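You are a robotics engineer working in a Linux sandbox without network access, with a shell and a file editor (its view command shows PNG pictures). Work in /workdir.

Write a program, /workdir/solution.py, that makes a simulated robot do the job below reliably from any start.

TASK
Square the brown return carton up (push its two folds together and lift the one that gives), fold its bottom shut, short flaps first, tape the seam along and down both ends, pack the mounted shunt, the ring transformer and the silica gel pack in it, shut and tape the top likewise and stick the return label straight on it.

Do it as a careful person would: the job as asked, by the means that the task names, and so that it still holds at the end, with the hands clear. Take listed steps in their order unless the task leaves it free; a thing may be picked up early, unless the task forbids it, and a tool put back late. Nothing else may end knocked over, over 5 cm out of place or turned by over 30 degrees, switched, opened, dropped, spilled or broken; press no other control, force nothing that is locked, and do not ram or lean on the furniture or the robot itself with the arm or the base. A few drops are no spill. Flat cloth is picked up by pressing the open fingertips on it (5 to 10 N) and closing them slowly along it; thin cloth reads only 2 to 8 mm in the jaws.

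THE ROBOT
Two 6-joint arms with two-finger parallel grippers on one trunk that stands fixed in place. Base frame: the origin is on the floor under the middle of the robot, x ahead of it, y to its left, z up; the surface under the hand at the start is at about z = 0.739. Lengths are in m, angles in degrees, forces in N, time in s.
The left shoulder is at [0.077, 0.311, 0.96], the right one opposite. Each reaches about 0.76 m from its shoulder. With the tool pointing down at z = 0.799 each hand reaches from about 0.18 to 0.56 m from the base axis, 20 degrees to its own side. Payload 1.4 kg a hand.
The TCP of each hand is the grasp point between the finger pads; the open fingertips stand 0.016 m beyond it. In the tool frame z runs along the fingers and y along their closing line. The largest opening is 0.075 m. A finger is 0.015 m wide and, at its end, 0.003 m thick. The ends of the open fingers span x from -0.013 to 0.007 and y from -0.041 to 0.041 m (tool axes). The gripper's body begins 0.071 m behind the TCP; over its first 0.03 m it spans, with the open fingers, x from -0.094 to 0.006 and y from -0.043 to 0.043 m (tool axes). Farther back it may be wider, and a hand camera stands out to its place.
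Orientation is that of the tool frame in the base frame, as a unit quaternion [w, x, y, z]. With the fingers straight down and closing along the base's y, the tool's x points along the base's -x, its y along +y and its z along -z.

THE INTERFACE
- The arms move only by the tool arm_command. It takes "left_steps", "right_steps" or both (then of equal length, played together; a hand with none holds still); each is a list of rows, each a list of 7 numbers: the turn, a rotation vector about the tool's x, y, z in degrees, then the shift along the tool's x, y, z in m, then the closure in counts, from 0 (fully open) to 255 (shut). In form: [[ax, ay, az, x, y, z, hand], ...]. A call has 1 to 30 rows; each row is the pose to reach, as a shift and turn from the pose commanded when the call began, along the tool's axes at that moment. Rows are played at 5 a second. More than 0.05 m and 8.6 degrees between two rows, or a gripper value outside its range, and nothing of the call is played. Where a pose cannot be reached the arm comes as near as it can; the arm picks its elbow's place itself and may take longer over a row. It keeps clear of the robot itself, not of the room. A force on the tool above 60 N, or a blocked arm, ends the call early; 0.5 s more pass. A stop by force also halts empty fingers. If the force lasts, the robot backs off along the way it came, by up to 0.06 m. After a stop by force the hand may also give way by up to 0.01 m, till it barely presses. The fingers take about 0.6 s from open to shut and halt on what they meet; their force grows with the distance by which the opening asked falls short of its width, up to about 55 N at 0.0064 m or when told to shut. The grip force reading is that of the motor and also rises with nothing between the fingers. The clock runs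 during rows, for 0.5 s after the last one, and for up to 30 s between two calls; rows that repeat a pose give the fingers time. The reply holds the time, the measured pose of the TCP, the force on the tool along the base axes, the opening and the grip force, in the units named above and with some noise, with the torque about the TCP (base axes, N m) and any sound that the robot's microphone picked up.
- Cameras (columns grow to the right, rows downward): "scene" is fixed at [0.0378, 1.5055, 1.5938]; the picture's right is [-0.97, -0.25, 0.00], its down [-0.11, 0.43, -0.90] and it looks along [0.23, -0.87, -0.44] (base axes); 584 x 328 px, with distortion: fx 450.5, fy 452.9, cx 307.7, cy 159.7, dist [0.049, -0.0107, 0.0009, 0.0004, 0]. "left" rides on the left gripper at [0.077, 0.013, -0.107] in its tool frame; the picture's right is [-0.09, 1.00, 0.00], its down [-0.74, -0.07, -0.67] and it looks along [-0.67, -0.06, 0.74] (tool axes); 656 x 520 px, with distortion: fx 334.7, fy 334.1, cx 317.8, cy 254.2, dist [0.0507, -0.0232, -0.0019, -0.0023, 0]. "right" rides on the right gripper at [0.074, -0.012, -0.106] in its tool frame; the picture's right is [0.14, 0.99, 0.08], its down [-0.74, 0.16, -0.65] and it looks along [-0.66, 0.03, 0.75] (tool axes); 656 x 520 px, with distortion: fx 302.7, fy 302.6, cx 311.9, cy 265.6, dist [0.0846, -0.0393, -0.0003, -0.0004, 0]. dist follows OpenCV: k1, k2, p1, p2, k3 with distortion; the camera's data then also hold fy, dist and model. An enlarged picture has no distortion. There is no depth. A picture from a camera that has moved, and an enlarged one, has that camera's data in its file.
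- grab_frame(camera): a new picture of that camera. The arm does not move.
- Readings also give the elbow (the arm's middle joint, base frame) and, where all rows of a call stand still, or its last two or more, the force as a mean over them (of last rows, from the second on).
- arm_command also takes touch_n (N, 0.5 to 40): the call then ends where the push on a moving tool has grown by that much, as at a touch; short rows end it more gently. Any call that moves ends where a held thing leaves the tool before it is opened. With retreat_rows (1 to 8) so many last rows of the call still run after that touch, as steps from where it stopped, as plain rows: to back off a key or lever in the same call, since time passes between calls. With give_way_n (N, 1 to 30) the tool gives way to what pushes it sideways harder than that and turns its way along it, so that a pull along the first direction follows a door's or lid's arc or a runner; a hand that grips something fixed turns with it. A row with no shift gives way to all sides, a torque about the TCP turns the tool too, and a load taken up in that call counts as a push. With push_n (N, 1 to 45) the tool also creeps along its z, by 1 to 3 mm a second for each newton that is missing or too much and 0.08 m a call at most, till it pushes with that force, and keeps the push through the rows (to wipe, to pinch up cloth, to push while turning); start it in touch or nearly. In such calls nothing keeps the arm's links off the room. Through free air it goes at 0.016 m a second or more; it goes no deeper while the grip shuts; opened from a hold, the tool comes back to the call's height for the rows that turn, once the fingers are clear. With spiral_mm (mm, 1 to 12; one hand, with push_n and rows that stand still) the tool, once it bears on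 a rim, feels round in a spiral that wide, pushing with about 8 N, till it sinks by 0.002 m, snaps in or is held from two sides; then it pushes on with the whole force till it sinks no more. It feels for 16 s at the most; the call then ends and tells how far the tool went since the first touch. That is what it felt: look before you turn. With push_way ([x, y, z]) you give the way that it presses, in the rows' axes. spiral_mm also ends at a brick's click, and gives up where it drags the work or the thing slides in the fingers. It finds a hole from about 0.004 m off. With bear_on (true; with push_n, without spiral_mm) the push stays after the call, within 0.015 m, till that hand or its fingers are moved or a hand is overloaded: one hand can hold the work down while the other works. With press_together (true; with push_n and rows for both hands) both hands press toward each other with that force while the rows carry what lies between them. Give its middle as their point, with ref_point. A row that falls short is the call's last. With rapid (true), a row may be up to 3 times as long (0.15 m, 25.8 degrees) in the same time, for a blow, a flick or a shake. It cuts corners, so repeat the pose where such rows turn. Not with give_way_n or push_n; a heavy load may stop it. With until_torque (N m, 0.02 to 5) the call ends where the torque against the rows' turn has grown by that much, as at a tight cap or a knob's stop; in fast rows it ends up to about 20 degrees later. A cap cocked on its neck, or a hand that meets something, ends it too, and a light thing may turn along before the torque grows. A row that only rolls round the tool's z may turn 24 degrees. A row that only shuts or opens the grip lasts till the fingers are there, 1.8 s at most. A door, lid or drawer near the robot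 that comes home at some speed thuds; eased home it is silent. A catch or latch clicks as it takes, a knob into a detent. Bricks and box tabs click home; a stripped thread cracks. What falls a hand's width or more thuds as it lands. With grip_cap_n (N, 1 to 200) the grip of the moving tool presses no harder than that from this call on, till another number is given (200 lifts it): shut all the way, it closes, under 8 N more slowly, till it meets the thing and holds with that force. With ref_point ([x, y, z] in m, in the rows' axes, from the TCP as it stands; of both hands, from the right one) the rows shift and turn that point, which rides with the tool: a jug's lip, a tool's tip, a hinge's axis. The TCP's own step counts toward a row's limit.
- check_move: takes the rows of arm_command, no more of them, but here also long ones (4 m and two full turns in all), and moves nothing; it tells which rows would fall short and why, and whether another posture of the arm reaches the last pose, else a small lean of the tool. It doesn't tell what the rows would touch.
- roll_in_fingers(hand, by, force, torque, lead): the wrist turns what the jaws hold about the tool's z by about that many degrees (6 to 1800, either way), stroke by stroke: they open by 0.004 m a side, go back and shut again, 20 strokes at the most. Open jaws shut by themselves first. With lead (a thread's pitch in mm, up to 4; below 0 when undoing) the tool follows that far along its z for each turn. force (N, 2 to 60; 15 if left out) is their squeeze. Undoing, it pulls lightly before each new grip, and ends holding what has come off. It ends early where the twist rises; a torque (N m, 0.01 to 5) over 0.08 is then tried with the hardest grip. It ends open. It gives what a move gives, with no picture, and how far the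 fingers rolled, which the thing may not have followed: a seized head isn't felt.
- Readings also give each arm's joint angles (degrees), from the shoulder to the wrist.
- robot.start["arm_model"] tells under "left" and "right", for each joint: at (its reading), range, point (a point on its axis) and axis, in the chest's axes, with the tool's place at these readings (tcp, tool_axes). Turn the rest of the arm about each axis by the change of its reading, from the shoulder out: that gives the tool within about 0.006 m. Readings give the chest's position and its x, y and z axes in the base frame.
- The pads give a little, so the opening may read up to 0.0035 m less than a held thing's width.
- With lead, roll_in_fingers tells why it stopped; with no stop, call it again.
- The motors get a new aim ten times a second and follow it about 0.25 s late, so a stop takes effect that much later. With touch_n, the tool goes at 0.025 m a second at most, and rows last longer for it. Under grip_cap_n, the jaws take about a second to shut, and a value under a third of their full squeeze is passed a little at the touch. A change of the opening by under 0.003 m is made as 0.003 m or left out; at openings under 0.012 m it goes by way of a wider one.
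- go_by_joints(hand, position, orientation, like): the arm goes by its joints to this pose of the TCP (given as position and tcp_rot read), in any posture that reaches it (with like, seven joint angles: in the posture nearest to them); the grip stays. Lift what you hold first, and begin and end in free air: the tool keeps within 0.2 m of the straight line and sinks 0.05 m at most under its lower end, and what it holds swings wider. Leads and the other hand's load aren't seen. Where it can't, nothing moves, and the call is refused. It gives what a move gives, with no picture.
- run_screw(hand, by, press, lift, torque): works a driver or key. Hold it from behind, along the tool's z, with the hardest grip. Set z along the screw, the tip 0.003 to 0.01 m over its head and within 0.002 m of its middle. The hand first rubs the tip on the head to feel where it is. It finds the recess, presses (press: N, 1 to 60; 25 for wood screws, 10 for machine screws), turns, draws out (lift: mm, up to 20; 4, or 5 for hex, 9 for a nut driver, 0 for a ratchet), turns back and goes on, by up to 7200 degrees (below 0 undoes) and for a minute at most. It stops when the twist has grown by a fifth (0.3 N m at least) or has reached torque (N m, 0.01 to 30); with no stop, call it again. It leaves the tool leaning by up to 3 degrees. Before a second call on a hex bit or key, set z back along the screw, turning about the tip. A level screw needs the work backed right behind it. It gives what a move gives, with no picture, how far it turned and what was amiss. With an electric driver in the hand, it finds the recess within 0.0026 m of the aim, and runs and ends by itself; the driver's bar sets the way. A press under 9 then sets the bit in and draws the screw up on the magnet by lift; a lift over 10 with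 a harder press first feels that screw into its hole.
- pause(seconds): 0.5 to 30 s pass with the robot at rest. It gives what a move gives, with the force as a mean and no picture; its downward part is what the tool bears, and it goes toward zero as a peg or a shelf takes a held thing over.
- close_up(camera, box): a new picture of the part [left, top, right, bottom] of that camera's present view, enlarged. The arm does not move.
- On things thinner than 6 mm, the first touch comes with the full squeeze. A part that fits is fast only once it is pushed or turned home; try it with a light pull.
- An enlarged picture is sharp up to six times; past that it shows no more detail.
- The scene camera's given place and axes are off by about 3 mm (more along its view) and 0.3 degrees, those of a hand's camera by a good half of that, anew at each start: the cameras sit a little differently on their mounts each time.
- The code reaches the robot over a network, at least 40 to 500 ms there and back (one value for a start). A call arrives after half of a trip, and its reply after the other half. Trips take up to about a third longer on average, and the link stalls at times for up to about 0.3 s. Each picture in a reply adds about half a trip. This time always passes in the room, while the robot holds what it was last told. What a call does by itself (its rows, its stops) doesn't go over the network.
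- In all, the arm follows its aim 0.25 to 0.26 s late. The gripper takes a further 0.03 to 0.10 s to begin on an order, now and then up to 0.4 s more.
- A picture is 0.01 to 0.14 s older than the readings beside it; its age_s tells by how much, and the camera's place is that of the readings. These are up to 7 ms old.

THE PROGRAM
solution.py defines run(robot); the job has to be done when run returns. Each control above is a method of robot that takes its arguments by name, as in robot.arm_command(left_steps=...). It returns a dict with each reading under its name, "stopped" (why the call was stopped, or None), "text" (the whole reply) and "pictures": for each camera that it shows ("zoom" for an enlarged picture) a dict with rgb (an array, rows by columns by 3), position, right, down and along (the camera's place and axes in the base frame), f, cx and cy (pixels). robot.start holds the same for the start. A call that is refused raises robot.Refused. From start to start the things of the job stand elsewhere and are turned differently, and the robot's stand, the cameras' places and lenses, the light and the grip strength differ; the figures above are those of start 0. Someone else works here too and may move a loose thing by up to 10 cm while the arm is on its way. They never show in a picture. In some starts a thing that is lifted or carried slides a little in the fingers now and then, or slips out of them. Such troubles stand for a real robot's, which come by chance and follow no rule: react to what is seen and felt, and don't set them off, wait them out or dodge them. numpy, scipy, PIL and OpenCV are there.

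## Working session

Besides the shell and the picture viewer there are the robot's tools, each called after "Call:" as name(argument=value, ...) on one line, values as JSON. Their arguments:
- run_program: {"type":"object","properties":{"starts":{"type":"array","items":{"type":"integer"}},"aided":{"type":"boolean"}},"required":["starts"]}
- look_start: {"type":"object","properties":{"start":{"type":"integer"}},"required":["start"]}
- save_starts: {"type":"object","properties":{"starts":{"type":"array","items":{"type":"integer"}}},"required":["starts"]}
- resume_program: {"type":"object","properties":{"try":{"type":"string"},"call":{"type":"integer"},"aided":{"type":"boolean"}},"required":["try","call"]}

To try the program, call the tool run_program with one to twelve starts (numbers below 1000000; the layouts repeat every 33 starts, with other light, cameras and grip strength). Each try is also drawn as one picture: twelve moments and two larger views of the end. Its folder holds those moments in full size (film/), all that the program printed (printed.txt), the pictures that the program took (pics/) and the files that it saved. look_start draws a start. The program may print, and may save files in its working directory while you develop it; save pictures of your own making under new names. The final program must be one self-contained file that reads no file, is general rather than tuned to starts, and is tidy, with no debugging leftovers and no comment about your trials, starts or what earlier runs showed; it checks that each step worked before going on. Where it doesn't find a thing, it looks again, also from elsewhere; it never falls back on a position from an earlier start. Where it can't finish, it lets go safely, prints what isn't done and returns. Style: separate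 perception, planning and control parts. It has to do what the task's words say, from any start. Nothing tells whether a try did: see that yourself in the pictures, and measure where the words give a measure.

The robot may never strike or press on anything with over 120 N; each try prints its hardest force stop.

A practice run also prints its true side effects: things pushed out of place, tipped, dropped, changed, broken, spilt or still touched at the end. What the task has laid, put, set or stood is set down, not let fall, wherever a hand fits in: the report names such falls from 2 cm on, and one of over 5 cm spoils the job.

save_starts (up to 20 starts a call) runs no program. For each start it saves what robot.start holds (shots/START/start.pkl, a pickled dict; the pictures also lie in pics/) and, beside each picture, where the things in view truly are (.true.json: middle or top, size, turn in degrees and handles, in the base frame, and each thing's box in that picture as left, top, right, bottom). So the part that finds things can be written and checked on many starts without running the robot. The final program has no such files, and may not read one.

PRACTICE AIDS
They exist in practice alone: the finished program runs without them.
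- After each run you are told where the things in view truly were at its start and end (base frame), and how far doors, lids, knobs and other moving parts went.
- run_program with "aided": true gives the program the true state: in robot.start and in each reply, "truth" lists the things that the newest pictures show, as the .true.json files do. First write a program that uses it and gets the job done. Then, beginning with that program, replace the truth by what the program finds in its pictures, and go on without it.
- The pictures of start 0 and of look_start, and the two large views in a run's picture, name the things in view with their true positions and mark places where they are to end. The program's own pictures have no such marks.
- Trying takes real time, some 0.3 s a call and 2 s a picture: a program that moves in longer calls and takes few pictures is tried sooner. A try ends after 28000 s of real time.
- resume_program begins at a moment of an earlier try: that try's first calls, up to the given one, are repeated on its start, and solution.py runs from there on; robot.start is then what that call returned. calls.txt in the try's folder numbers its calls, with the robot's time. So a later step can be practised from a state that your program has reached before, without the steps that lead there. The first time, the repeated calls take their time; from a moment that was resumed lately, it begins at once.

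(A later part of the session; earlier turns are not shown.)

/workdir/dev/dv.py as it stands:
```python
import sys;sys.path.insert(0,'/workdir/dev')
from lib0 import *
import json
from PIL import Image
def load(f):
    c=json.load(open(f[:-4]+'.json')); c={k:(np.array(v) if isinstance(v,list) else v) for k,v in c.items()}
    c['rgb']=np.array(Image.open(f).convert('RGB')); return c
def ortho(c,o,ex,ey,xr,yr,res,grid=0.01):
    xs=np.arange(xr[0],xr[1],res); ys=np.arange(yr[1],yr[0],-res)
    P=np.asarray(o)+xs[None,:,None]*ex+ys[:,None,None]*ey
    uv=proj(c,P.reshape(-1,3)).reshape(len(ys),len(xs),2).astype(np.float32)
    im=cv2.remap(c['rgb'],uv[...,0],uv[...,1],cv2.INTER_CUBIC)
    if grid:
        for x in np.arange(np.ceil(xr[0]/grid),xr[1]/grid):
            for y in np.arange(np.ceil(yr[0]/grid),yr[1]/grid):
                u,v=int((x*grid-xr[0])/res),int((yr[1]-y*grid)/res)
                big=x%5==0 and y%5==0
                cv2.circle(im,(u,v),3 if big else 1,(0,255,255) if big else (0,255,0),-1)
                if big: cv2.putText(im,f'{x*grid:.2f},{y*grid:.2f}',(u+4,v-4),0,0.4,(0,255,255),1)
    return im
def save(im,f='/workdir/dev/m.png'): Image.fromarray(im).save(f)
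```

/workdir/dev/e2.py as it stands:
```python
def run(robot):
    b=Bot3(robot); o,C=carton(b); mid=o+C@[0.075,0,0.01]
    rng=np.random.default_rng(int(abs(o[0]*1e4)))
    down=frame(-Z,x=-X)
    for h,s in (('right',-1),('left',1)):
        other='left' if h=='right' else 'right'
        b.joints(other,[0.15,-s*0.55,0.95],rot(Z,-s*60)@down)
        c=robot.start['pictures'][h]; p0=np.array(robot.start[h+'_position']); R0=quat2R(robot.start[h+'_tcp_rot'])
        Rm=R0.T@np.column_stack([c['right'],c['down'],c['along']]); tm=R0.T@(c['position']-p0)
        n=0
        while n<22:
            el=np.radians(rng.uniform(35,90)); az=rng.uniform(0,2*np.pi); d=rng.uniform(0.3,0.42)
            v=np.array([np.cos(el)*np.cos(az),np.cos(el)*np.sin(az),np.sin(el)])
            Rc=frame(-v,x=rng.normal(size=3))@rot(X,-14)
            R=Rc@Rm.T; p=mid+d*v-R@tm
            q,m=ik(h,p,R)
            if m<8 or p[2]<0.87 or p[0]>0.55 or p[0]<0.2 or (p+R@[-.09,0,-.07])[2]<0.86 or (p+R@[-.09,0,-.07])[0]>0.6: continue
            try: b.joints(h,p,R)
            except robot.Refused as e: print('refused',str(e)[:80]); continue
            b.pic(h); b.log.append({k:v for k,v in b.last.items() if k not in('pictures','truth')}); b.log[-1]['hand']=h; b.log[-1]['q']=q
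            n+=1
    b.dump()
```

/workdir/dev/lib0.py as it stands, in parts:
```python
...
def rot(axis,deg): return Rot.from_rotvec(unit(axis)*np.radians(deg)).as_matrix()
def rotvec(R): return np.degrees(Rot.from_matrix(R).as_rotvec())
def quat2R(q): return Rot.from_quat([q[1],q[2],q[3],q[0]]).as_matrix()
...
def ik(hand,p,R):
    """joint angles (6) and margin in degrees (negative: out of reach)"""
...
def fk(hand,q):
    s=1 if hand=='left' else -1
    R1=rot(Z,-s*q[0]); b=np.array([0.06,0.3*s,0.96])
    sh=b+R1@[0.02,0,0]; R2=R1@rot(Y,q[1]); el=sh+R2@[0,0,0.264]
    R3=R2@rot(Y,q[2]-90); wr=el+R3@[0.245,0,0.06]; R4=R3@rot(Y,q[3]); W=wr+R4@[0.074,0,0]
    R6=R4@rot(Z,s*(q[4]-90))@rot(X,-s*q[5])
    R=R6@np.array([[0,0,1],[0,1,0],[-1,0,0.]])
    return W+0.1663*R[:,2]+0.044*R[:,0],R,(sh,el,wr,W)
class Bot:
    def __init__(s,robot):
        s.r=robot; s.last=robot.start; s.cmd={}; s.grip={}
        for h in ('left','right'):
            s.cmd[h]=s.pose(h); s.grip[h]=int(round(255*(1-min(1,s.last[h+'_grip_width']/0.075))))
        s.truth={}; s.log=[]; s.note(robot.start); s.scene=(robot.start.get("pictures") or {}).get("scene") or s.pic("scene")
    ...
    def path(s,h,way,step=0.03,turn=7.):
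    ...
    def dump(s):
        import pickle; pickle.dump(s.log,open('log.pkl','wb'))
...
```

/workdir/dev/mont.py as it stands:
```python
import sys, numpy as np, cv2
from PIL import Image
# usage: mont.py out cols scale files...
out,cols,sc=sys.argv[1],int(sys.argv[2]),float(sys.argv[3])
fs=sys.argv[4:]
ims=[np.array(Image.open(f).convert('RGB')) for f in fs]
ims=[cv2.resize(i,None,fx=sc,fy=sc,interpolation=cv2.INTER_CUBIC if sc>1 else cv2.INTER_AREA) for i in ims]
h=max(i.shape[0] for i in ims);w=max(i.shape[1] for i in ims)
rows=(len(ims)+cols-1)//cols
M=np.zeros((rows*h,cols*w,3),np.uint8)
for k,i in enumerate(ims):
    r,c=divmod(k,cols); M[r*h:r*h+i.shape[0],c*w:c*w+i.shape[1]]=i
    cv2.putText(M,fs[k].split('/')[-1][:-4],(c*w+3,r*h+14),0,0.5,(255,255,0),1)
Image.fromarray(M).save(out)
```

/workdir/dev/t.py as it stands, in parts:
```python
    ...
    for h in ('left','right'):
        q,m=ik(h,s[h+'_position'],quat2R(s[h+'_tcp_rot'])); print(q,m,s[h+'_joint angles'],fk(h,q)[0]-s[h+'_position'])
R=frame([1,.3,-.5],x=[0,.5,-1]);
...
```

Call:
run_program(starts=[9,4,7], aided=true)

```text
start 9: the program ran to its end; ended at 87 s after 90 calls; force stops 1, the hardest at 74 N; side effects: none; picture: runs/016_start9/film.png
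truly, at the start (base frame, m): brown return carton middle [0.489, 0.125, 0.747], turned -80.0 degrees; mounted shunt middle [0.491, 0.417, 0.76], turned -88.0 degrees; brown return carton inside top [0.441, 0.117, 0.824], turned -80.0 degrees; ring transformer middle [0.707, 0.185, 0.764], turned -98.0 degrees; silica gel pack middle [0.705, 0.329, 0.761], turned 49.0 degrees; return label middle [0.583, -0.429, 0.821], turned -127.0 degrees; brown return carton back bottom flap middle [0.423, -0.038, 0.757], turned to 0.0 degrees (shut 90.0, open 0.0); brown return carton left bottom flap middle [0.395, 0.145, 0.754], turned to 0.0 degrees (shut 90.0, open 0.0); brown return carton front bottom flap middle [0.397, 0.109, 0.747], turned to 0.0 degrees (shut 90.0, open 0.0); brown return carton back wall middle [0.515, -0.022, 0.757], turned to 178.0 degrees (shut 90.0, open 0.0); brown return carton left wall middle [0.483, 0.16, 0.754], turned to 2.0 degrees (shut 90.0, open 0.0); brown return carton left top flap middle [0.572, 0.175, 0.754], turned to 0.0 degrees (shut 90.0, open 0.0); brown return carton back top flap middle [0.608, -0.006, 0.757], turned to 0.0 degrees (shut 90.0, open 0.0); brown return carton front top flap middle [0.582, 0.142, 0.747], turned to 0.0 degrees (shut 90.0, open 0.0); red tape gun middle [0.594, -0.266, 0.775], turned -14.0 degrees
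truly, at the end (base frame, m): brown return carton middle [0.489, 0.125, 0.747], turned -80.0 degrees; mounted shunt middle [0.491, 0.417, 0.76], turned -88.0 degrees; brown return carton inside top [0.441, 0.117, 0.824], turned -80.0 degrees; ring transformer middle [0.707, 0.185, 0.764], turned -98.0 degrees; silica gel pack middle [0.705, 0.329, 0.761], turned 49.0 degrees; return label middle [0.583, -0.429, 0.821], turned -127.0 degrees; brown return carton left bottom flap middle [0.395, 0.145, 0.754], turned to 0.0 degrees (shut 90.0, open 0.0); brown return carton front bottom flap middle [0.397, 0.109, 0.747], turned to 0.0 degrees (shut 90.0, open 0.0); brown return carton left wall middle [0.483, 0.16, 0.754], turned to 2.0 degrees (shut 90.0, open 0.0); brown return carton back bottom flap middle [0.423, -0.038, 0.757], turned to 0.0 degrees (shut 90.0, open 0.0); brown return carton back wall middle [0.515, -0.022, 0.757], turned to 178.0 degrees (shut 90.0, open 0.0); brown return carton left top flap middle [0.572, 0.175, 0.754], turned to 0.0 degrees (shut 90.0, open 0.0); brown return carton front top flap middle [0.582, 0.142, 0.747], turned to 0.0 degrees (shut 90.0, open 0.0); brown return carton back top flap middle [0.608, -0.006, 0.757], turned to 0.0 degrees (shut 90.0, open 0.0); label feeder middle [0.603, -0.445, 0.783], turned -127.0 degrees; red tape gun middle [0.594, -0.266, 0.775], turned -14.0 degrees
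truly, parts that move: brown return carton back bottom flap turns from 90 (shut) to 0 (open) degrees: 0 at the start, 0 to 0 on the way, 0 at the end; brown return carton left bottom flap turns from 90 (shut) to 0 (open) degrees: 0 at the start, 0 to 0 on the way, 0 at the end; brown return carton front bottom flap turns from 90 (shut) to 0 (open) degrees: 0 at the start, 0 to 0 on the way, 0 at the end; brown return carton back wall turns from 90 (shut) to 0 (open) degrees: 178 at the start, 178 to 178 on the way, 178 at the end; brown return carton left wall turns from 90 (shut) to 0 (open) degrees: 2 at the start, 2 to 2 on the way, 2 at the end; brown return carton left top flap turns from 90 (shut) to 0 (open) degrees: 0 at the start, 0 to 0 on the way, 0 at the end; brown return carton back top flap turns from 90 (shut) to 0 (open) degrees: 0 at the start, 0 to 0 on the way, 0 at the end; brown return carton front top flap turns from 90 (shut) to 0 (open) degrees: 0 at the start, 0 to 0 on the way, 0 at the end

start 4: the program ran to its end; ended at 92 s after 90 calls; force stops 0; side effects: none; picture: runs/016_start4/film.png
truly, at the start (base frame, m): brown return carton middle [0.449, 0.084, 0.747], turned -79.0 degrees; mounted shunt middle [0.529, 0.278, 0.76], turned 79.0 degrees; brown return carton inside top [0.4, 0.074, 0.823], turned -79.0 degrees; ring transformer middle [0.458, 0.356, 0.762], turned 175.0 degrees; silica gel pack middle [0.72, 0.2, 0.759], turned 60.0 degrees; return label middle [0.582, -0.502, 0.82], turned -98.0 degrees; brown return carton left bottom flap middle [0.354, 0.101, 0.753], turned to 0.0 degrees (shut 90.0, open 0.0); brown return carton left wall middle [0.442, 0.118, 0.753], turned to 2.0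 degrees (shut 90.0, open 0.0); brown return carton back bottom flap middle [0.386, -0.082, 0.756], turned to 0.0 degrees (shut 90.0, open 0.0); brown return carton front bottom flap middle [0.357, 0.065, 0.747], turned to 0.0 degrees (shut 90.0, open 0.0); brown return carton left top flap middle [0.53, 0.136, 0.753], turned to 0.0 degrees (shut 90.0, open 0.0); brown return carton back wall middle [0.478, -0.063, 0.756], turned to 178.0 degrees (shut 90.0, open 0.0); brown return carton front top flap middle [0.541, 0.103, 0.747], turned to 0.0 degrees (shut 90.0, open 0.0); red tape gun middle [0.418, -0.29, 0.774], turned 10.0 degrees; brown return carton back top flap middle [0.57, -0.044, 0.756], turned to 0.0 degrees (shut 90.0, open 0.0)
truly, at the end (base frame, m): brown return carton middle [0.449, 0.084, 0.747], turned -79.0 degrees; mounted shunt middle [0.529, 0.278, 0.76], turned 79.0 degrees; brown return carton inside top [0.4, 0.074, 0.823], turned -79.0 degrees; ring transformer middle [0.458, 0.356, 0.762], turned 175.0 degrees; silica gel pack middle [0.72, 0.2, 0.759], turned 60.0 degrees; return label middle [0.582, -0.502, 0.82], turned -98.0 degrees; brown return carton back bottom flap middle [0.386, -0.082, 0.756], turned to 0.0 degrees (shut 90.0, open 0.0); brown return carton front bottom flap middle [0.357, 0.065, 0.747], turned to 0.0 degrees (shut 90.0, open 0.0); brown return carton back wall middle [0.478, -0.063, 0.756], turned to 178.0 degrees (shut 90.0, open 0.0); brown return carton left bottom flap middle [0.354, 0.101, 0.753], turned to 0.0 degrees (shut 90.0, open 0.0); brown return carton left wall middle [0.442, 0.118, 0.753], turned to 2.0 degrees (shut 90.0, open 0.0); brown return carton back top flap middle [0.57, -0.044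, 0.756], turned to 0.0 degrees (shut 90.0, open 0.0); brown return carton front top flap middle [0.541, 0.103, 0.747], turned to 0.0 degrees (shut 90.0, open 0.0); brown return carton left top flap middle [0.53, 0.136, 0.753], turned to 0.0 degrees (shut 90.0, open 0.0); red tape gun middle [0.418, -0.29, 0.774], turned 10.0 degrees; leaflet middle [0.784, -0.096, 0.877], turned -102.0 degrees
truly, parts that move: brown return carton left bottom flap turns from 90 (shut) to 0 (open) degrees: 0 at the start, 0 to 0 on the way, 0 at the end; brown return carton left wall turns from 90 (shut) to 0 (open) degrees: 2 at the start, 2 to 2 on the way, 2 at the end; brown return carton back bottom flap turns from 90 (shut) to 0 (open) degrees: 0 at the start, 0 to 0 on the way, 0 at the end; brown return carton front bottom flap turns from 90 (shut) to 0 (open) degrees: 0 at the start, 0 to 0 on the way, 0 at the end; brown return carton left top flap turns from 90 (shut) to 0 (open) degrees: 0 at the start, 0 to 0 on the way, 0 at the end; brown return carton back wall turns from 90 (shut) to 0 (open) degrees: 178 at the start, 178 to 178 on the way, 178 at the end; brown return carton front top flap turns from 90 (shut) to 0 (open) degrees: 0 at the start, 0 to 0 on the way, 0 at the end; brown return carton back top flap turns from 90 (shut) to 0 (open) degrees: 0 at the start, 0 to 0 on the way, 0 at the end

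start 7: the program ran to its end; ended at 71 s after 91 calls; force stops 0; side effects: none; picture: runs/016_start7/film.png
truly, at the start (base frame, m): brown return carton middle [0.359, 0.082, 0.746], turned -66.0 degrees; mounted shunt middle [0.357, 0.334, 0.761], turned 25.0 degrees; brown return carton inside top [0.313, 0.062, 0.823], turned -66.0 degrees; ring transformer middle [0.493, 0.416, 0.763], turned 19.0 degrees; silica gel pack middle [0.317, 0.413, 0.759], turned 34.0 degrees; return label middle [0.566, -0.429, 0.819], turned -83.0 degrees; brown return carton back bottom flap middle [0.334, -0.093, 0.755], turned to 0.0 degrees (shut 90.0, open 0.0); brown return carton front bottom flap middle [0.273, 0.044, 0.746], turned to 0.0 degrees (shut 90.0, open 0.0); brown return carton left bottom flap middle [0.262, 0.077, 0.753], turned to 0.0 degrees (shut 90.0, open 0.0); brown return carton left wall middle [0.344, 0.114, 0.753], turned to 2.0 degrees (shut 90.0, open 0.0); brown return carton back wall middle [0.42, -0.055, 0.755], turned to 178.0 degrees (shut 90.0, open 0.0); brown return carton left top flap middle [0.427, 0.151, 0.753], turned to 0.0 degrees (shut 90.0, open 0.0); brown return carton front top flap middle [0.444, 0.12, 0.746], turned to 0.0 degrees (shut 90.0, open 0.0); brown return carton back top flap middle [0.505, -0.017, 0.755], turned to 0.0 degrees (shut 90.0, open 0.0); red tape gun middle [0.456, -0.259, 0.773], turned 57.0 degrees; leaflet middle [0.713, 0.185, 0.877], turned -85.0 degrees
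truly, at the end (base frame, m): mounted shunt middle [0.357, 0.334, 0.761], turned 25.0 degrees; brown return carton inside top [0.313, 0.062, 0.823], turned -66.0 degrees; ring transformer middle [0.493, 0.416, 0.763], turned 19.0 degrees; silica gel pack middle [0.317, 0.413, 0.759], turned 34.0 degrees; return label middle [0.566, -0.429, 0.819], turned -83.0 degrees; brown return carton back bottom flap middle [0.334, -0.093, 0.755], turned to 0.0 degrees (shut 90.0, open 0.0); brown return carton front bottom flap middle [0.273, 0.044, 0.746], turned to 0.0 degrees (shut 90.0, open 0.0); brown return carton left bottom flap middle [0.262, 0.077, 0.753], turned to 0.0 degrees (shut 90.0, open 0.0); brown return carton back wall middle [0.42, -0.055, 0.755], turned to 178.0 degrees (shut 90.0, open 0.0); brown return carton left wall middle [0.344, 0.114, 0.753], turned to 2.0 degrees (shut 90.0, open 0.0); brown return carton back top flap middle [0.505, -0.017, 0.755], turned to 0.0 degrees (shut 90.0, open 0.0); brown return carton front top flap middle [0.444, 0.12, 0.746], turned to 0.0 degrees (shut 90.0, open 0.0); brown return carton left top flap middle [0.427, 0.151, 0.753], turned to 0.0 degrees (shut 90.0, open 0.0); red tape gun middle [0.456, -0.259, 0.773], turned 57.0 degrees
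truly, parts that move: brown return carton back bottom flap turns from 90 (shut) to 0 (open) degrees: 0 at the start, 0 to 0 on the way, 0 at the end; brown return carton front bottom flap turns from 90 (shut) to 0 (open) degrees: 0 at the start, 0 to 0 on the way, 0 at the end; brown return carton left bottom flap turns from 90 (shut) to 0 (open) degrees: 0 at the start, 0 to 0 on the way, 0 at the end; brown return carton left wall turns from 90 (shut) to 0 (open) degrees: 2 at the start, 2 to 2 on the way, 2 at the end; brown return carton back wall turns from 90 (shut) to 0 (open) degrees: 178 at the start, 178 to 178 on the way, 178 at the end; brown return carton left top flap turns from 90 (shut) to 0 (open) degrees: 0 at the start, 0 to 0 on the way, 0 at the end; brown return carton front top flap turns from 90 (shut) to 0 (open) degrees: 0 at the start, 0 to 0 on the way, 0 at the end; brown return carton back top flap turns from 90 (shut) to 0 (open) degrees: 0 at the start, 0 to 0 on the way, 0 at the end
refused it found no way there; nothing moved
```

```bash
cd /workdir; grep -n -i "stop" runs/016_start9/calls.txt | head -3; python3 dev/mont.py dev/m.png 6 0.4 $(ls runs/016_start4/pics/*.png | grep -v 000_ | head -24)
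```

```text
(no output)
```

View /workdir/dev/m.png

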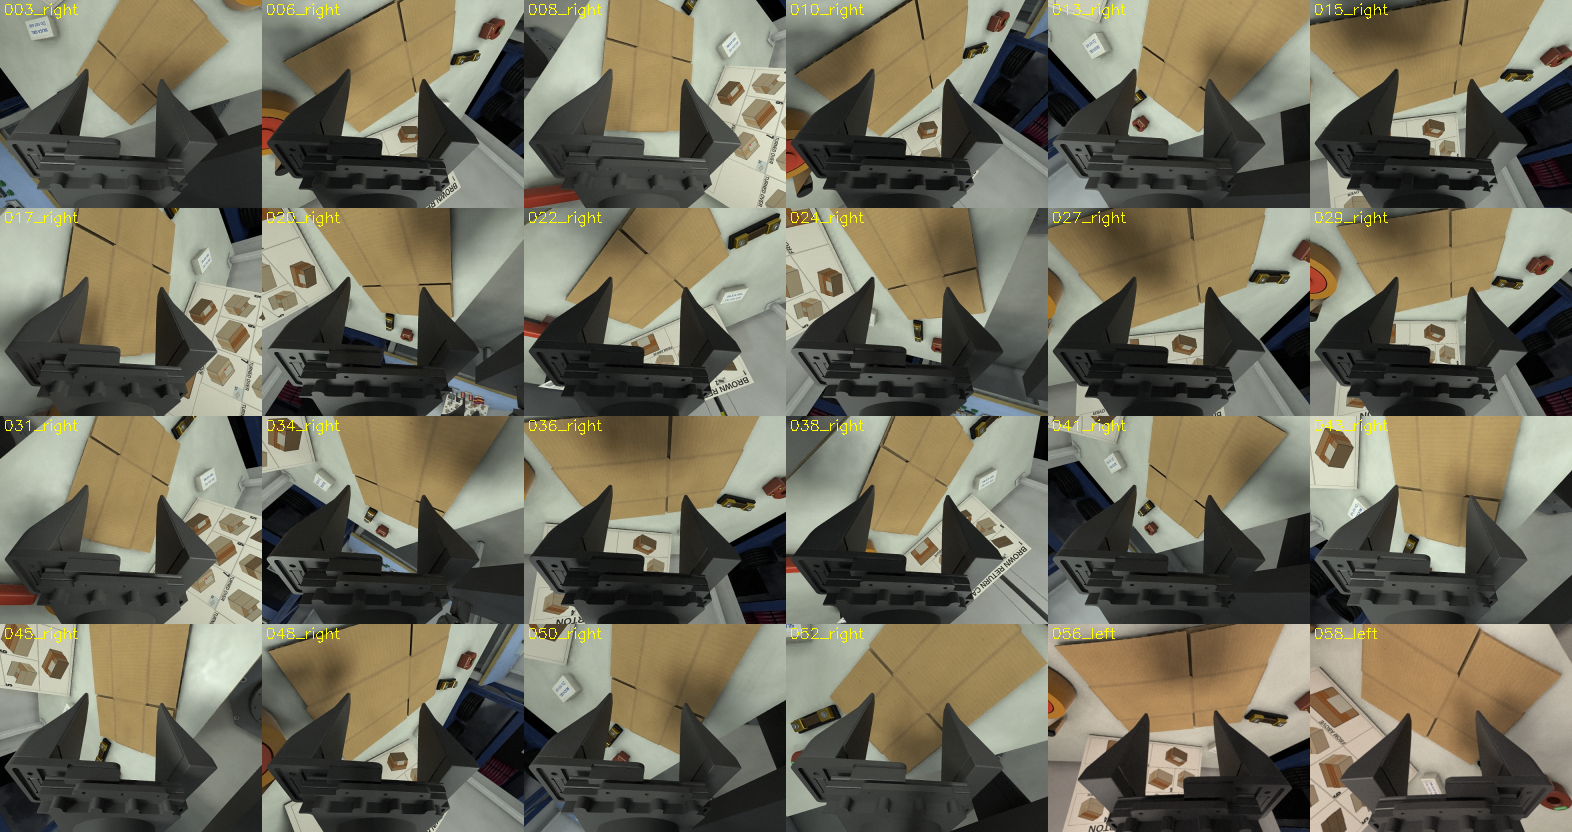

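```bash
cd /workdir; cat > dev/vis.py <<'E'
class View:
    """A picture with its camera; `hide` lists convex point sets (base frame) that block the view."""
    def __init__(s,c):
        s.rgb=c['rgb']; s.pos=np.array(c['position'],float)
        s.R=Rot.from_matrix(np.column_stack([c['right'],c['down'],c['along']])).as_matrix()
        s.f=np.array([c['f'],c.get('fy',c['f'])]); s.c=np.array([c['cx'],c['cy']]); s.dist=np.array(c.get('dist',np.zeros(5)),float)
        s.h,s.w=s.rgb.shape[:2]; s.free=np.ones((s.h,s.w),np.uint8)
        L=np.log(cv2.GaussianBlur(s.rgb.astype(np.float32),(0,0),0.8)+6)
        s.feat=np.dstack([L[...,:2].mean(2),L[...,0]-L[...,1],L[...,1]-L[...,2]])
    def pix(s,d):
        z=np.maximum(d[...,2],1e-3); x=np.clip(d[...,0]/z,-1.7,1.7); y=np.clip(d[...,1]/z,-1.7,1.7)
        k1,k2,p1,p2,k3=s.dist; r2=np.minimum(x*x+y*y,2.2); k=1+k1*r2+k2*r2*r2+k3*r2**3
        return np.stack([x*k+2*p1*x*y+p2*(r2+2*x*x),y*k+p1*(r2+2*y*y)+2*p2*x*y],-1)*s.f+s.c
    def project(s,P): return s.pix((np.asarray(P)-s.pos)@s.R)
    def rays(s,uv):
        uv=np.asarray(uv,float); d=np.concatenate([(uv-s.c)/s.f,np.ones(uv.shape[:-1]+(1,))],-1)
        for _ in range(4): d[...,:2]+=(uv-s.pix(d))/s.f
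        return d@s.R.T
    def hide(s,P,grow=4):
        d=(np.asarray(P)-s.pos)@s.R; d=d[d[:,2]>0.01]
        if len(d)>2:
            hull=cv2.convexHull(s.pix(d).astype(np.int32)); cv2.fillConvexPoly(s.free,hull,0); cv2.polylines(s.free,[hull],True,0,2*grow)
    def at(s,im,uv):
        uv=np.asarray(uv,np.float32); sh=uv.shape[:-1]; uv=uv.reshape(-1,sh[-1],2)
        out=cv2.remap(im,uv[...,0],uv[...,1],cv2.INTER_LINEAR,borderMode=cv2.BORDER_CONSTANT,borderValue=0)
        return out.reshape(sh+im.shape[2:])
FINGER=np.array([[.006,0,.016],[-.009,0,.016],[.006,.003,.016],[-.009,.003,.016],[.006,.011,-.02],[-.04,.011,-.02],[-.055,0,-.035],[.006,.026,-.052],[-.098,.026,-.054],[-.098,0,-.054],[.006,0,-.07],[.006,.026,-.07],[-.098,0,-.07],[-.098,.026,-.07]])
def corners(lo,hi): return np.array([[x,y,z] for x in(lo[0],hi[0]) for y in(lo[1],hi[1]) for z in(lo[2],hi[2])])
def gripper_parts(w):
    return [(FINGER+[0,w/2,0])*[1,s,1] for s in(-1,1)]+[corners([-.098,-.05,-.09],[.008,.05,-.066]),corners([-.08,-.04,-.19],[-.01,.04,-.085])]
L_,W_,FL,TH=0.22,0.15,0.076,0.004
def panels(p,R,th,flaps=np.zeros(8)):
    """boxes (centre, axes, half sizes) of walls 0-3 (front,right,back,left), bottom flaps 4-7, top flaps 8-11"""
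    Cs,Rs,Hs=[],[],[]; a=np.array([-L_/2,0,TH/2]); fl=[[],[]]
    for k,(ang,n) in enumerate(((0,L_),(th,W_),(180,L_),(180+th,W_))):
        Q=rot(Y,-ang); c=a+Q@[n/2,0,-TH/2]; a=a+Q[:,0]*n; hy=0.0556 if k%2==0 else 0.0517
        Cs.append(c); Rs.append(Q); Hs.append([n/2,hy,TH/2])
        for e,sg in enumerate((-1,1)):
            F=Q@rot(X,sg*flaps[4*e+k]); fl[e].append((c+Y*sg*hy+F[:,1]*sg*FL/2,F,[n/2-(0.002 if k%2==0 else 0.004),FL/2,TH/2]))
    for c,F,h in fl[0]+fl[1]: Cs.append(c); Rs.append(F); Hs.append(h)
    return p+np.array(Cs)@R.T,R@np.array(Rs),np.array(Hs)
def cast(boxes,o,d):
    """first hit of rays: distance, box index, face axis, face normal"""
    C,R,H=boxes; ol=np.einsum('bi,bij->bj',o-C,R); dl=np.einsum('ni,bij->nbj',d,R); dl=np.where(np.abs(dl)<1e-9,1e-9,dl)
    t1=(-np.sign(dl)*H-ol)/dl; t2=(np.sign(dl)*H-ol)/dl; tn=t1.max(2)
    tn=np.where((tn<t2.min(2))&(tn>0),tn,np.inf); b=tn.argmin(1); i=np.arange(len(d)); ax=t1[i,b].argmax(1)
    return tn[i,b],b,ax,R[b,:,ax]*-np.sign(dl[i,b,ax])[:,None]
def place(boxes,idx,loc): return boxes[0][idx]+np.einsum('nij,nj->ni',boxes[1][idx],loc*boxes[2][idx])
def outline(v,boxes,gap=7):
    """visible points on the rims of the panels' broad faces: box, local place, pixel, outward normal, kind"""
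    C,R,H=boxes; idx,loc,tan,inw=[],[],[],[]
    for b in range(len(C)):
        to=v.pos-C[b]; side=np.sign(to@R[b][:,2]); dist=np.linalg.norm(to)
        for ax in(0,1):
            n=int(np.clip(2*H[b,ax]*v.f[0]/dist/gap,3,30)); t=(np.arange(n)+.5)/n*1.9-.95
            for sg in(-1,1):
                l=np.zeros((n,3)); l[:,ax]=t; l[:,1-ax]=sg; l[:,2]=side
                idx+=[b]*n; loc.append(l); tan+=[R[b][:,ax]]*n; inw+=[-sg*R[b][:,1-ax]]*n
    idx=np.array(idx); loc=np.vstack(loc); P=place(boxes,idx,loc); uv=v.project(P)
    t=v.project(P+1e-3*np.array(tan))-uv; t/=np.linalg.norm(t,axis=1)[:,None]+1e-12; n=t@[[0,1],[-1,0]]
    n*=-np.sign(((v.project(P+1e-3*np.array(inw))-uv)*n).sum(1))[:,None]
    k=((P-v.pos)@v.R[:,2]>0.03)&(v.at(v.free,uv[None])[0]>0); idx,loc,uv,n,P=idx[k],loc[k],uv[k],n[k],P[k]
    if not k.any(): return idx,loc,uv,n,np.zeros(0,int)
    depth=(P-v.pos)@v.R[:,2]; wide=(0.005*v.f[0]/depth+2)[:,None]
    ti,bi,ai,ni=cast(boxes,v.pos,v.rays(uv-2*n)); to,bo,ao,no=cast(boxes,v.pos,v.rays(uv+1.2*n)); tf=cast(boxes,v.pos,v.rays(uv+wide*n))[0]
    k=np.isfinite(ti)&(bi==idx)&(ai==2)&~(np.isfinite(to)&(ao==2)&((ni*no).sum(1)>0.94)&(np.abs(to-depth)<0.008))
    kind=np.where(~np.isfinite(to),0,np.where(ao!=2,1,2))   # 0: against the room, 1: against a cut edge, 2: against card
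    return idx[k],loc[k],uv[k],n[k],kind[k]
def cardness(v):
    a,b=v.feat[...,1]-v.grey[0],v.feat[...,2]-v.grey[1]
    return (np.clip((a+b-0.28)/0.2,0,1)*np.clip((0.5-a)/0.1,0,1)*np.clip((a-0.08)/0.08,0,1)*np.clip((0.85-b)/0.15,0,1)).astype(np.float32)
def edge_scores(v,uv,n,kind,r):
    t=np.arange(-r-3,r+4.); side=n@[[0,1],[-1,0]]
    pts=uv[:,None,None]+t[None,None,:,None]*n[:,None,None]+np.array([-2,0,2.])[None,:,None,None]*side[:,None,None]
    F=v.at(v.feat,pts).mean(1); c=v.at(v.card,pts).mean(1); ok=v.at(v.free,pts).min(1)>0
    d=F[:,4:-2]-F[:,2:-4]; ci=np.minimum(c[:,1:-5],c[:,:-6]); co=c[:,6:]; k=kind[:,None]
    hue=np.clip(-d[...,1]-d[...,2],0,None)
    g=np.where(k==0,np.hypot(hue*1.5,d[...,0]*.5)*(1-.8*co),np.where(k==1,np.clip(-d[...,0],0,None)+hue*.7,np.abs(d[...,0])*1.5))
    s=ci*g/(g+0.12); return np.where(ok[:,:-6]&ok[:,6:],s,0.15)
def fit(views,model,sigma,ranges=(40,10,4),seed=0,x0=None):
    """model(x) -> boxes per view. Returns x, covariance, share of rim points that lie on an edge, their number."""
    rng=np.random.default_rng(seed); sigma=np.asarray(sigma,float); x=np.zeros(len(sigma)) if x0 is None else np.array(x0,float); P=len(x)
    for stage,r in enumerate(ranges+(3,)):
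        B=model(x); dB=[model(x+0.01*sigma*e) for e in np.eye(P)]; J,S=[],[]
        for k,v in enumerate(views):
            idx,loc,uv,n,kind=outline(v,B[k])
            if len(idx):
                J.append(np.column_stack([((v.project(place(d[k],idx,loc))-uv)*n).sum(1)*100 for d in dB])); S.append(edge_scores(v,uv,n,kind,r))
        if not J: return x,np.diag(sigma**2),0.,0
        J=np.vstack(J); S=np.vstack(S).astype(np.float32); z0=x/sigma; i=np.arange(len(J)); t=np.arange(-r,r+1.)
        if stage<len(ranges):
            cov=np.linalg.inv(np.eye(P)+J.T@J/len(J)/(r*.5)**2); mu=np.zeros(P); best=mu
            for it in range(14):
                blur=max(0.8,r*.22*0.78**it); K=np.exp(-.5*((t[:,None]-t)/blur)**2); Sb=np.pad(((S*S)@(K/K.sum(0)**.7)).astype(np.float32),((0,0),(1,1)))
                D=rng.multivariate_normal(mu,cov,400,method='cholesky'); D[0]=best; D[1]=mu
                o=np.clip(np.rint(D@J.T+r+1),0,2*r+2).astype(int); val=Sb[i,o].sum(1)-0.5*((D+z0)**2).sum(1)
                top=D[np.argsort(-val)[:40]]; best=top[0]; mu=top[:20].mean(0); cov=0.6*np.cov(top.T).reshape(P,P)+0.35*cov
            dz=best
        else: dz=np.zeros(P)
        for it in range(5):
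            w=S**3*np.exp(-.5*((t-(J@dz)[:,None])/1.5)**2); ws=w.sum(1); tgt=(w*t).sum(1)/(ws+1e-9); wt=ws/(ws+0.1)/2
            A=J.T@(J*wt[:,None])+np.eye(P); dz=np.linalg.solve(A,J.T@(wt*tgt)-z0)
        x=x+dz*sigma
    return x,np.linalg.inv(A)*np.outer(sigma,sigma),float((wt>0.25).mean()),len(J)
def moved(boxes,x,about):
    Q=Rot.from_rotvec(x[3:6]).as_matrix(); return (boxes[0]-about)@Q.T+about+x[:3],Q@boxes[1],boxes[2]
def set_grey(v):
    f=v.feat[(v.free>0)][::7]; f=f[f[:,0]>np.percentile(f[:,0],35)]
    Hh,ea,eb=np.histogram2d(f[:,1],f[:,2],bins=40,range=[[-.3,.3],[-.3,.3]]); Hh=cv2.GaussianBlur(Hh,(0,0),1.5); i,j=np.unravel_index(Hh.argmax(),Hh.shape)
    v.grey=np.array([ea[i],eb[j]])+.0075; v.card=cardness(v)
def draw(v,boxes,im=None,col=None):
    im=v.rgb.copy() if im is None else im; idx,loc,uv,n,kind=outline(v,boxes,5)
    for p,k in zip(uv,kind): cv2.circle(im,(int(round(p[0])),int(round(p[1]))),1,col or [(0,255,0),(0,255,255),(255,0,255)][k],-1)
    return im
E
cat > dev/cal.py <<'E'
import sys,glob,pickle; sys.path.insert(0,'dev')
from dv import *
exec(open('dev/vis.py').read())
def truepose(n):
    T={}
    for f in glob.glob(f'shots/{n}/pics/*.true.json'):
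        d=json.load(open(f)); d=d.get('things',d) if isinstance(d,dict) else d
        for t in d: T[t['name'].replace('brown return carton ','')]=t
    o=np.array(T['brown return carton']['centre']); C=rot(Z,T['brown return carton']['yaw'])
    B=panels(np.zeros(3),np.eye(3),2.)[0]; names=[f'{a} {b}' for b in('wall','bottom flap','top flap') for a in('front','right','back','left')]; names[0]='brown return carton'
    A=np.array([B[i] for i,k in enumerate(names) if k in T]); W=np.array([T[k]['centre'] for k in names if k in T])
    a,w=A-A.mean(0),W-W.mean(0); yaw=np.degrees(np.arctan2((a[:,0]*w[:,1]-a[:,1]*w[:,0]).sum(),(a[:,:2]*w[:,:2]).sum())); C=rot(Z,yaw)
    return W.mean(0)-C@A.mean(0),C
if __name__=='__main__':
  out=[];ims=[]
  for n in (4,7,9):
    o,C=truepose(n); B=panels(o,C,2.); log=pickle.load(open(f'runs/016_start{n}/log.pkl','rb'))
    fs=[f for f in sorted(glob.glob(f'runs/016_start{n}/pics/*.png')) if '000_' not in f]
    for f,l in zip(fs,log):
        h=l['hand']; v=View(load(f)); p=np.array(l[h+'_position']); R=quat2R(l[h+'_tcp_rot'])
        for P in gripper_parts(l[h+'_grip_width']): v.hide(p+P@R.T)
        set_grey(v); t0=time.time()
        x,cov,share,N=fit([v],lambda x:[moved(B,x,p)],[.01]*3+[.06]*3)
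        Q=Rot.from_rotvec(x[3:]).as_matrix(); dp=-Q.T@x[:3]; dr=-x[3:]
        out.append(dict(n=n,h=h,f=f,p=p,R=R,dp=dp,dr=dr,cov=cov,share=share,N=N,q=np.array(l[h+'_joint angles'])))
        if n==4: print(h[0],np.round(dp*1e3,1),np.round(np.degrees(dr),1),np.round(np.degrees(dr)@R,1),round(share,2),N,np.round(np.sqrt(np.diag(cov))[:3]*1e3,1).max(),round(time.time()-t0,2))
        if n==4 and len(ims)<6: im=draw(v,moved(B,x,p)); im[v.free==0,2]=120; ims.append(im)
  pickle.dump(out,open('dev/cal.pkl','wb')); save(np.vstack([np.hstack(ims[:3]),np.hstack(ims[3:])]))
E
python3 dev/cal.py
```

```text
r [-6.8  8.9  7.2] [ 2.4 -0.6 -2.2] [ 1.4 -0.6  3. ] 0.96 109 2.4 0.05
r [-2.1 -2.4  7.4] [ 0.3 -1.6 -1.5] [-0.6 -2.   0.6] 0.99 137 0.6 0.05
r [-5.  -4.9  6.9] [-0.1 -1.5 -1.1] [-1.7 -0.8 -0.3] 0.96 116 1.4 0.05
r [-3.1 -2.9  9.4] [ 1.1 -0.1 -2.7] [-1.3 -1.5  2.2] 0.94 156 0.5 0.05
r [-6.6  3.7  7.6] [ 3.5 -0.7 -2.3] [ 2.1 -1.3  3.5] 0.92 105 1.4 0.05
r [-3.1  0.5  7.1] [ 1.  -1.7 -1.1] [-0.7 -2.   0.8] 0.96 153 0.4 0.06
r [-6.  -5.9  4.8] [-0.7 -1.3 -1.4] [-1.2 -1.6 -0.1] 0.96 100 2.2 0.05
r [-1.9  1.1  9.5] [ 3.2 -0.7 -2.5] [ 0.8 -2.4  3.2] 0.98 144 1.1 0.05
r [-4.8  4.8  4. ] [ 1.2 -1.9 -2. ] [-2.  -1.2  1.9] 0.93 138 1.0 0.05
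r [-4.6  5.1  6.4] [ 2.7 -1.2 -2.6] [ 0.4 -2.1  3.3] 0.98 132 1.3 0.05
r [-1.1  0.1  5.6] [ 0.6 -1.9 -1.7] [-0.7 -2.1  1.3] 0.96 116 0.5 0.05
r [-1.9  3.1  7. ] [ 1.4 -1.8 -2.7] [-1.2 -2.4  2.3] 0.95 155 0.9 0.06
r [-3.9 -6.1  5.4] [-0.5 -1.4 -1.8] [-1.6 -1.7  0.4] 0.94 117 1.2 0.05
r [-3.5 -0.8  9.9] [ 2.5 -0.1 -2.4] [ 1.4 -1.3  2.8] 0.97 115 1.0 0.05
r [-2.9  4.5  5.7] [ 1.7 -2.  -1.2] [-1.3 -2.2  1.3] 0.96 147 0.4 0.05
r [-7.5  2.1  5.9] [ 0.7 -1.8 -1.7] [-1.9 -1.3  1.1] 0.98 131 1.3 0.05
r [-7.3  2.2  9.9] [ 3.  -0.6 -1.8] [ 1.9 -1.1  2.7] 0.98 111 1.4 0.05
r [-5.7  7.8  2.9] [ 2.7 -1.1 -1.6] [ 0.8 -1.7  2.7] 0.96 131 1.6 0.05
r [-10.6   7.4  -1.5] [ 2.9 -1.1 -1.4] [ 0.6 -1.3  3.1] 0.97 111 2.1 0.05
r [-0.2 -7.6  4.9] [-0.1 -1.3 -2. ] [ 0.  -2.2  0.7] 0.91 130 0.6 0.05
r [-6.4  8.2  5.7] [ 3.1 -0.7 -2.1] [ 1.4 -1.7  3.1] 0.87 117 1.6 0.05
r [-9.9  6.9 -0.2] [ 2.8 -0.6 -2. ] [ 1.2 -0.8  3.1] 0.94 122 1.1 0.05
l [ 2.9 10.6 -1.4] [ 4.4  1.3 -6.1] [-2.7  0.8  7.1] 0.91 175 0.5 0.07
l [-0.8  9.3 -9.2] [ 3.8 -0.9 -5. ] [-3.1 -1.6  5.3] 0.82 137 0.8 0.06
l [5.3 0.2 2.2] [ 4.9  1.4 -4. ] [-0.1  1.6  6.3] 0.91 146 1.0 0.05
l [ 3.9  1.5 -5.6] [ 7.9 -0.4 -3.4] [1.8 2.  8.2] 0.98 125 1.2 0.05
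l [  5.8  10.5 -11. ] [ 5.9 -1.4 -4.9] [-2.8  0.5  7.3] 0.82 171 0.9 0.05
l [ 1.1  3.1 -5.7] [ 0.8 -2.1 -4.4] [-2.  -0.6  4.5] 0.98 131 1.2 0.05
l [ 1.4  5.9 -2. ] [ 5.1  1.5 -4.2] [2.2 2.5 6. ] 0.91 140 1.2 0.05
l [5.8 1.3 0.3] [ 4.6  1.7 -5.1] [1.6 1.8 6.7] 0.96 134 1.5 0.06
l [ -0.5  -2.8 -14.7] [ 3.2 -2.4 -2.9] [-1.3 -1.9  4.3] 0.97 145 0.9 0.06
l [ 7.9 -1.   0.7] [ 7.1  0.2 -2.9] [0.7 1.3 7.6] 0.95 151 0.8 0.06
l [-2.6 -0.1 -9.7] [ 2.9 -2.3 -3.9] [-1.6 -1.9  4.8] 0.94 127 2.0 0.06
l [ 0.5  1.  -1.1] [ 5.2  1.1 -4.8] [1.8 1.3 6.8] 0.99 130 2.5 0.05
l [ -3.8   5.9 -10.4] [ 3.2 -1.5 -5.7] [-2.7 -1.6  5.9] 0.97 137 1.0 0.06
l [4.2 0.9 1.1] [ 3.8  1.8 -4.8] [1.4 1.7 6. ] 0.97 135 1.1 0.06
l [ 3.6 11.8 -1.6] [ 4.6  1.2 -7.1] [-3.1 -0.1  8. ] 0.89 186 0.8 0.07
l [ 7.4 10.4  2.2] [ 5.9  1.5 -4. ] [-0.4  3.1  6.6] 0.84 125 1.7 0.05
l [ 5.8 12.8 -5.3] [ 6.1 -0.2 -6. ] [-2.7 -0.6  8.1] 0.86 179 0.9 0.05
l [6.  5.1 0.4] [ 5.7  0.5 -3.9] [0.5 2.3 6.5] 0.97 138 1.0 0.05
l [-0.9  9.5 -7.5] [ 4.3 -0.8 -5.8] [-2.9 -1.4  6.6] 0.83 130 0.8 0.05
l [ -1.   -3.1 -14.7] [ 3.3 -1.8 -2.6] [-1.3 -2.1  3.8] 0.97 140 1.0 0.05
l [-2.   3.7 -4.5] [ 3.3 -0.1 -5.8] [-2.2 -1.2  6.2] 0.92 133 1.2 0.05
l [-0.  11.3 -4.3] [ 5.3  1.6 -5.7] [-3.3 -1.1  7.2] 0.8 179 0.5 0.06
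```

View /workdir/dev/m.png

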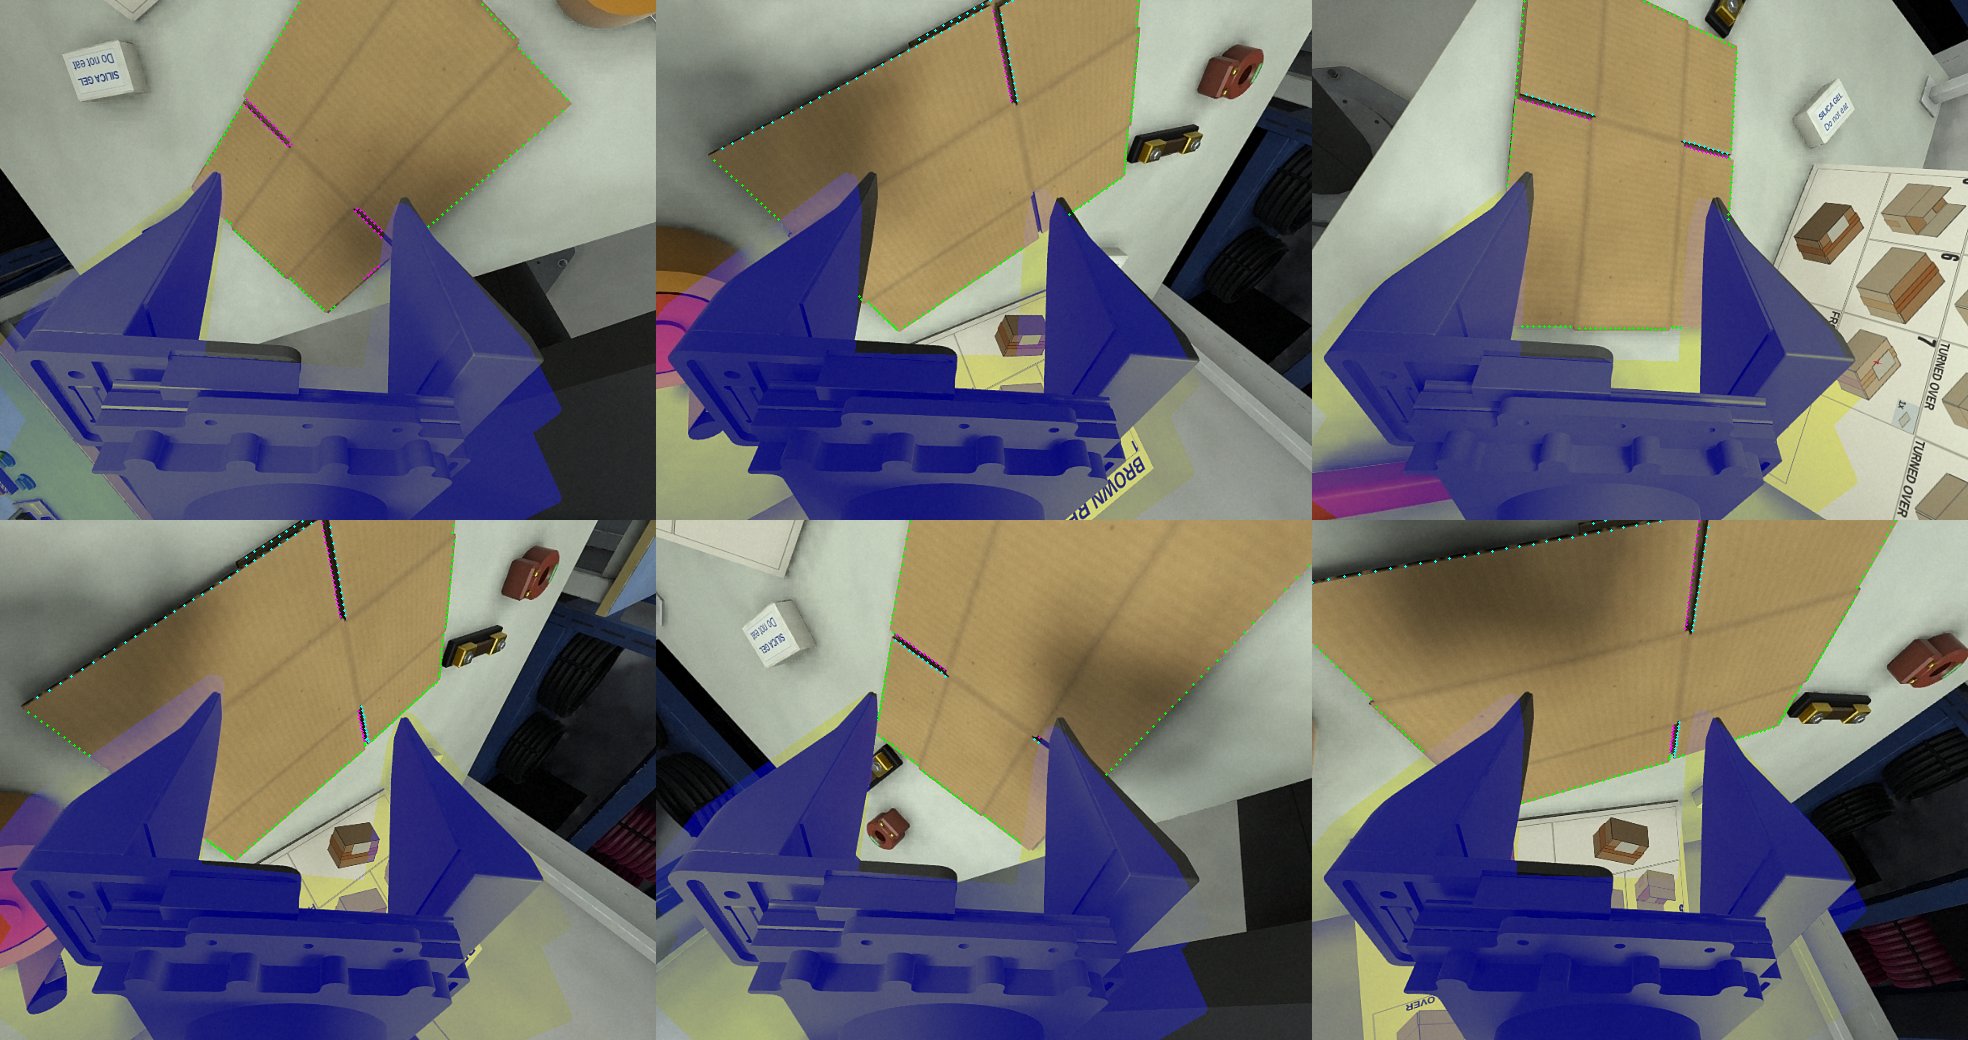

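```bash
cd /workdir; cat > dev/cal2.py <<'E'
import sys,pickle,itertools; sys.path.insert(0,'dev')
from dv import *
D=pickle.load(open('dev/cal.pkl','rb'))
def axes(h,q):
    p0,R0,(sh,el,wr,W)=fk(h,q); J=[]
    for e in np.eye(6):
        p,R,_=fk(h,q+0.01*e); J.append(np.r_[(p-p0)/.01,np.radians(rotvec(R@R0.T))/.01])
    return np.array(J).T,(sh,el,wr,W)
def grav(h,q):
    def U(q):
        p,R,(sh,el,wr,W)=fk(h,q); return 9.81*(1.2*(sh+el)[2]/2+0.6*el[2]+0.5*(el+wr)[2]/2+0.35*wr[2]+0.35*W[2]+0.7*(W+0.07*R[:,2])[2])
    return np.array([-(U(q+.01*e)-U(q))/np.radians(.01) for e in np.eye(6)])
rows=[]
for d in D:
    h=d['h']; st=pickle.load(open(f"shots/{d['n']}/start.pkl",'rb')); c0=st['pictures'][h]; p0=np.array(st[h+'_position']); R0=quat2R(st[h+'_tcp_rot'])
    Rm=R0.T@np.column_stack([c0['right'],c0['down'],c0['along']]); tm=R0.T@(c0['position']-p0)
    c=json.load(open(d['f'][:-4]+'.json')); R=Rot.from_matrix(np.column_stack([c['right'],c['down'],c['along']])@Rm.T).as_matrix(); p=np.array(c['position'])-R@tm
    d['moving']=np.linalg.norm(rotvec(R@d['R'].T)); dp=d['dp']+np.cross(d['dr'],p-d['p']); d['p']=p; d['R']=R; d['e']=np.r_[dp,d['dr']]
    d['qq']=ik(h,p,R)[0]; d['J']=axes(h,d['qq'])[0]; d['tau']=grav(h,d['qq']); d['age']=c.get('age_s')
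print('moving',np.round([d['moving'] for d in D][:44],1))
def design(d,parts):
    M=[]; R=d['R']; J=d['J']
    if 'off' in parts: M.append(J)
    if 'tool' in parts: M.append(np.block([[R*1e-3,np.zeros((3,3))],[np.zeros((3,3)),R*np.radians(1)]]))
    if 'toolp' in parts: M.append(np.vstack([R*1e-3,np.zeros((3,3))]))
    if 'base' in parts:
        r=d['p']-[0.06,0.3*(1 if d['h']=='left' else -1),.96]; M.append(np.block([[np.eye(3)*1e-3,np.radians(1)*np.cross(np.eye(3),r).T],[np.zeros((3,3)),np.eye(3)*np.radians(1)]]))
    if 'basep' in parts: M.append(np.vstack([np.eye(3)*1e-3,np.zeros((3,3))]))
    if 'sag' in parts: M.append((J*d['tau'])[:,1:5])
    if 'gain' in parts: M.append(J*(d['qq']-[0,30,100,40,90,0])/100)
    if 'sin' in parts: M.append(np.hstack([J*np.sin(np.radians(d['qq'])),J*np.cos(np.radians(d['qq']))]))
    return np.hstack(M)
if __name__=='__main__':
  for parts in (['off'],['off','toolp'],['off','basep'],['off','sag'],['off','gain'],['off','sag','toolp','basep'],['off','sag','tool','base'],['off','sag','tool','base','gain']):
    res=[]
    for n in (4,7,9):
        for h in ('left','right'):
            S=[d for d in D if d['n']==n and d['h']==h and d['share']>.75]
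            Wt=[np.linalg.cholesky(np.linalg.inv(d['cov']*2+np.diag([.001**2]*3+[.004**2]*3)*(1+d['moving'])**2)).T for d in S]
            A=np.vstack([w@design(d,parts) for d,w in zip(S,Wt)]); y=np.concatenate([w@d['e'] for d,w in zip(S,Wt)])
            x=np.linalg.solve(A.T@A+np.eye(A.shape[1])*.01,A.T@y); r=np.array([d['e']-design(d,parts)@x for d in S]); res.append(r)
            if parts in(['off'],['off','sag','toolp','basep']): print('   ',n,h,len(S),np.round(x,1))
    r=np.vstack(res); print(parts,'rms mm',np.round(r[:,:3].std(0)*1e3,1),'deg',np.round(np.degrees(r[:,3:].std(0)),2))
E
python3 dev/cal2.py
```

```text
moving [2.7 2.8 2.9 3.7 3.1 2.9 3.  3.1 2.9 2.7 3.2 1.2 3.1 2.8 3.1 2.8 2.2 1.5 1.7 2.9 3.9 2.  0.8 2.9 3.9 1.2 2.9 0.8 3.  0.9 2.  3.1 3.2 3.  2.5 3.1 2.7 2.7 2.9
 2.8 3.  2.2 2.4 2.4]
    4 left 22 [-0.2  1.5 -1.4  2.2  1.2 -6.3]
    4 right 22 [ 0.4 -2.2  2.1 -2.1 -0.1  2.5]Traceback (most recent call last):
  File "/workdir/dev/cal2.py", line 40, in <module>
    A=np.vstack([w@design(d,parts) for d,w in zip(S,Wt)]); y=np.concatenate([w@d['e'] for d,w in zip(S,Wt)])
    return _nx.concatenate(arrs, 0, dtype=dtype, casting=casting)
           ~~~~~~~~~~~~~~~^^^^^^^^^^^^^^^^^^^^^^^^^^^^^^^^^^^^^^^
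ValueError: need at least one array to concatenate
```

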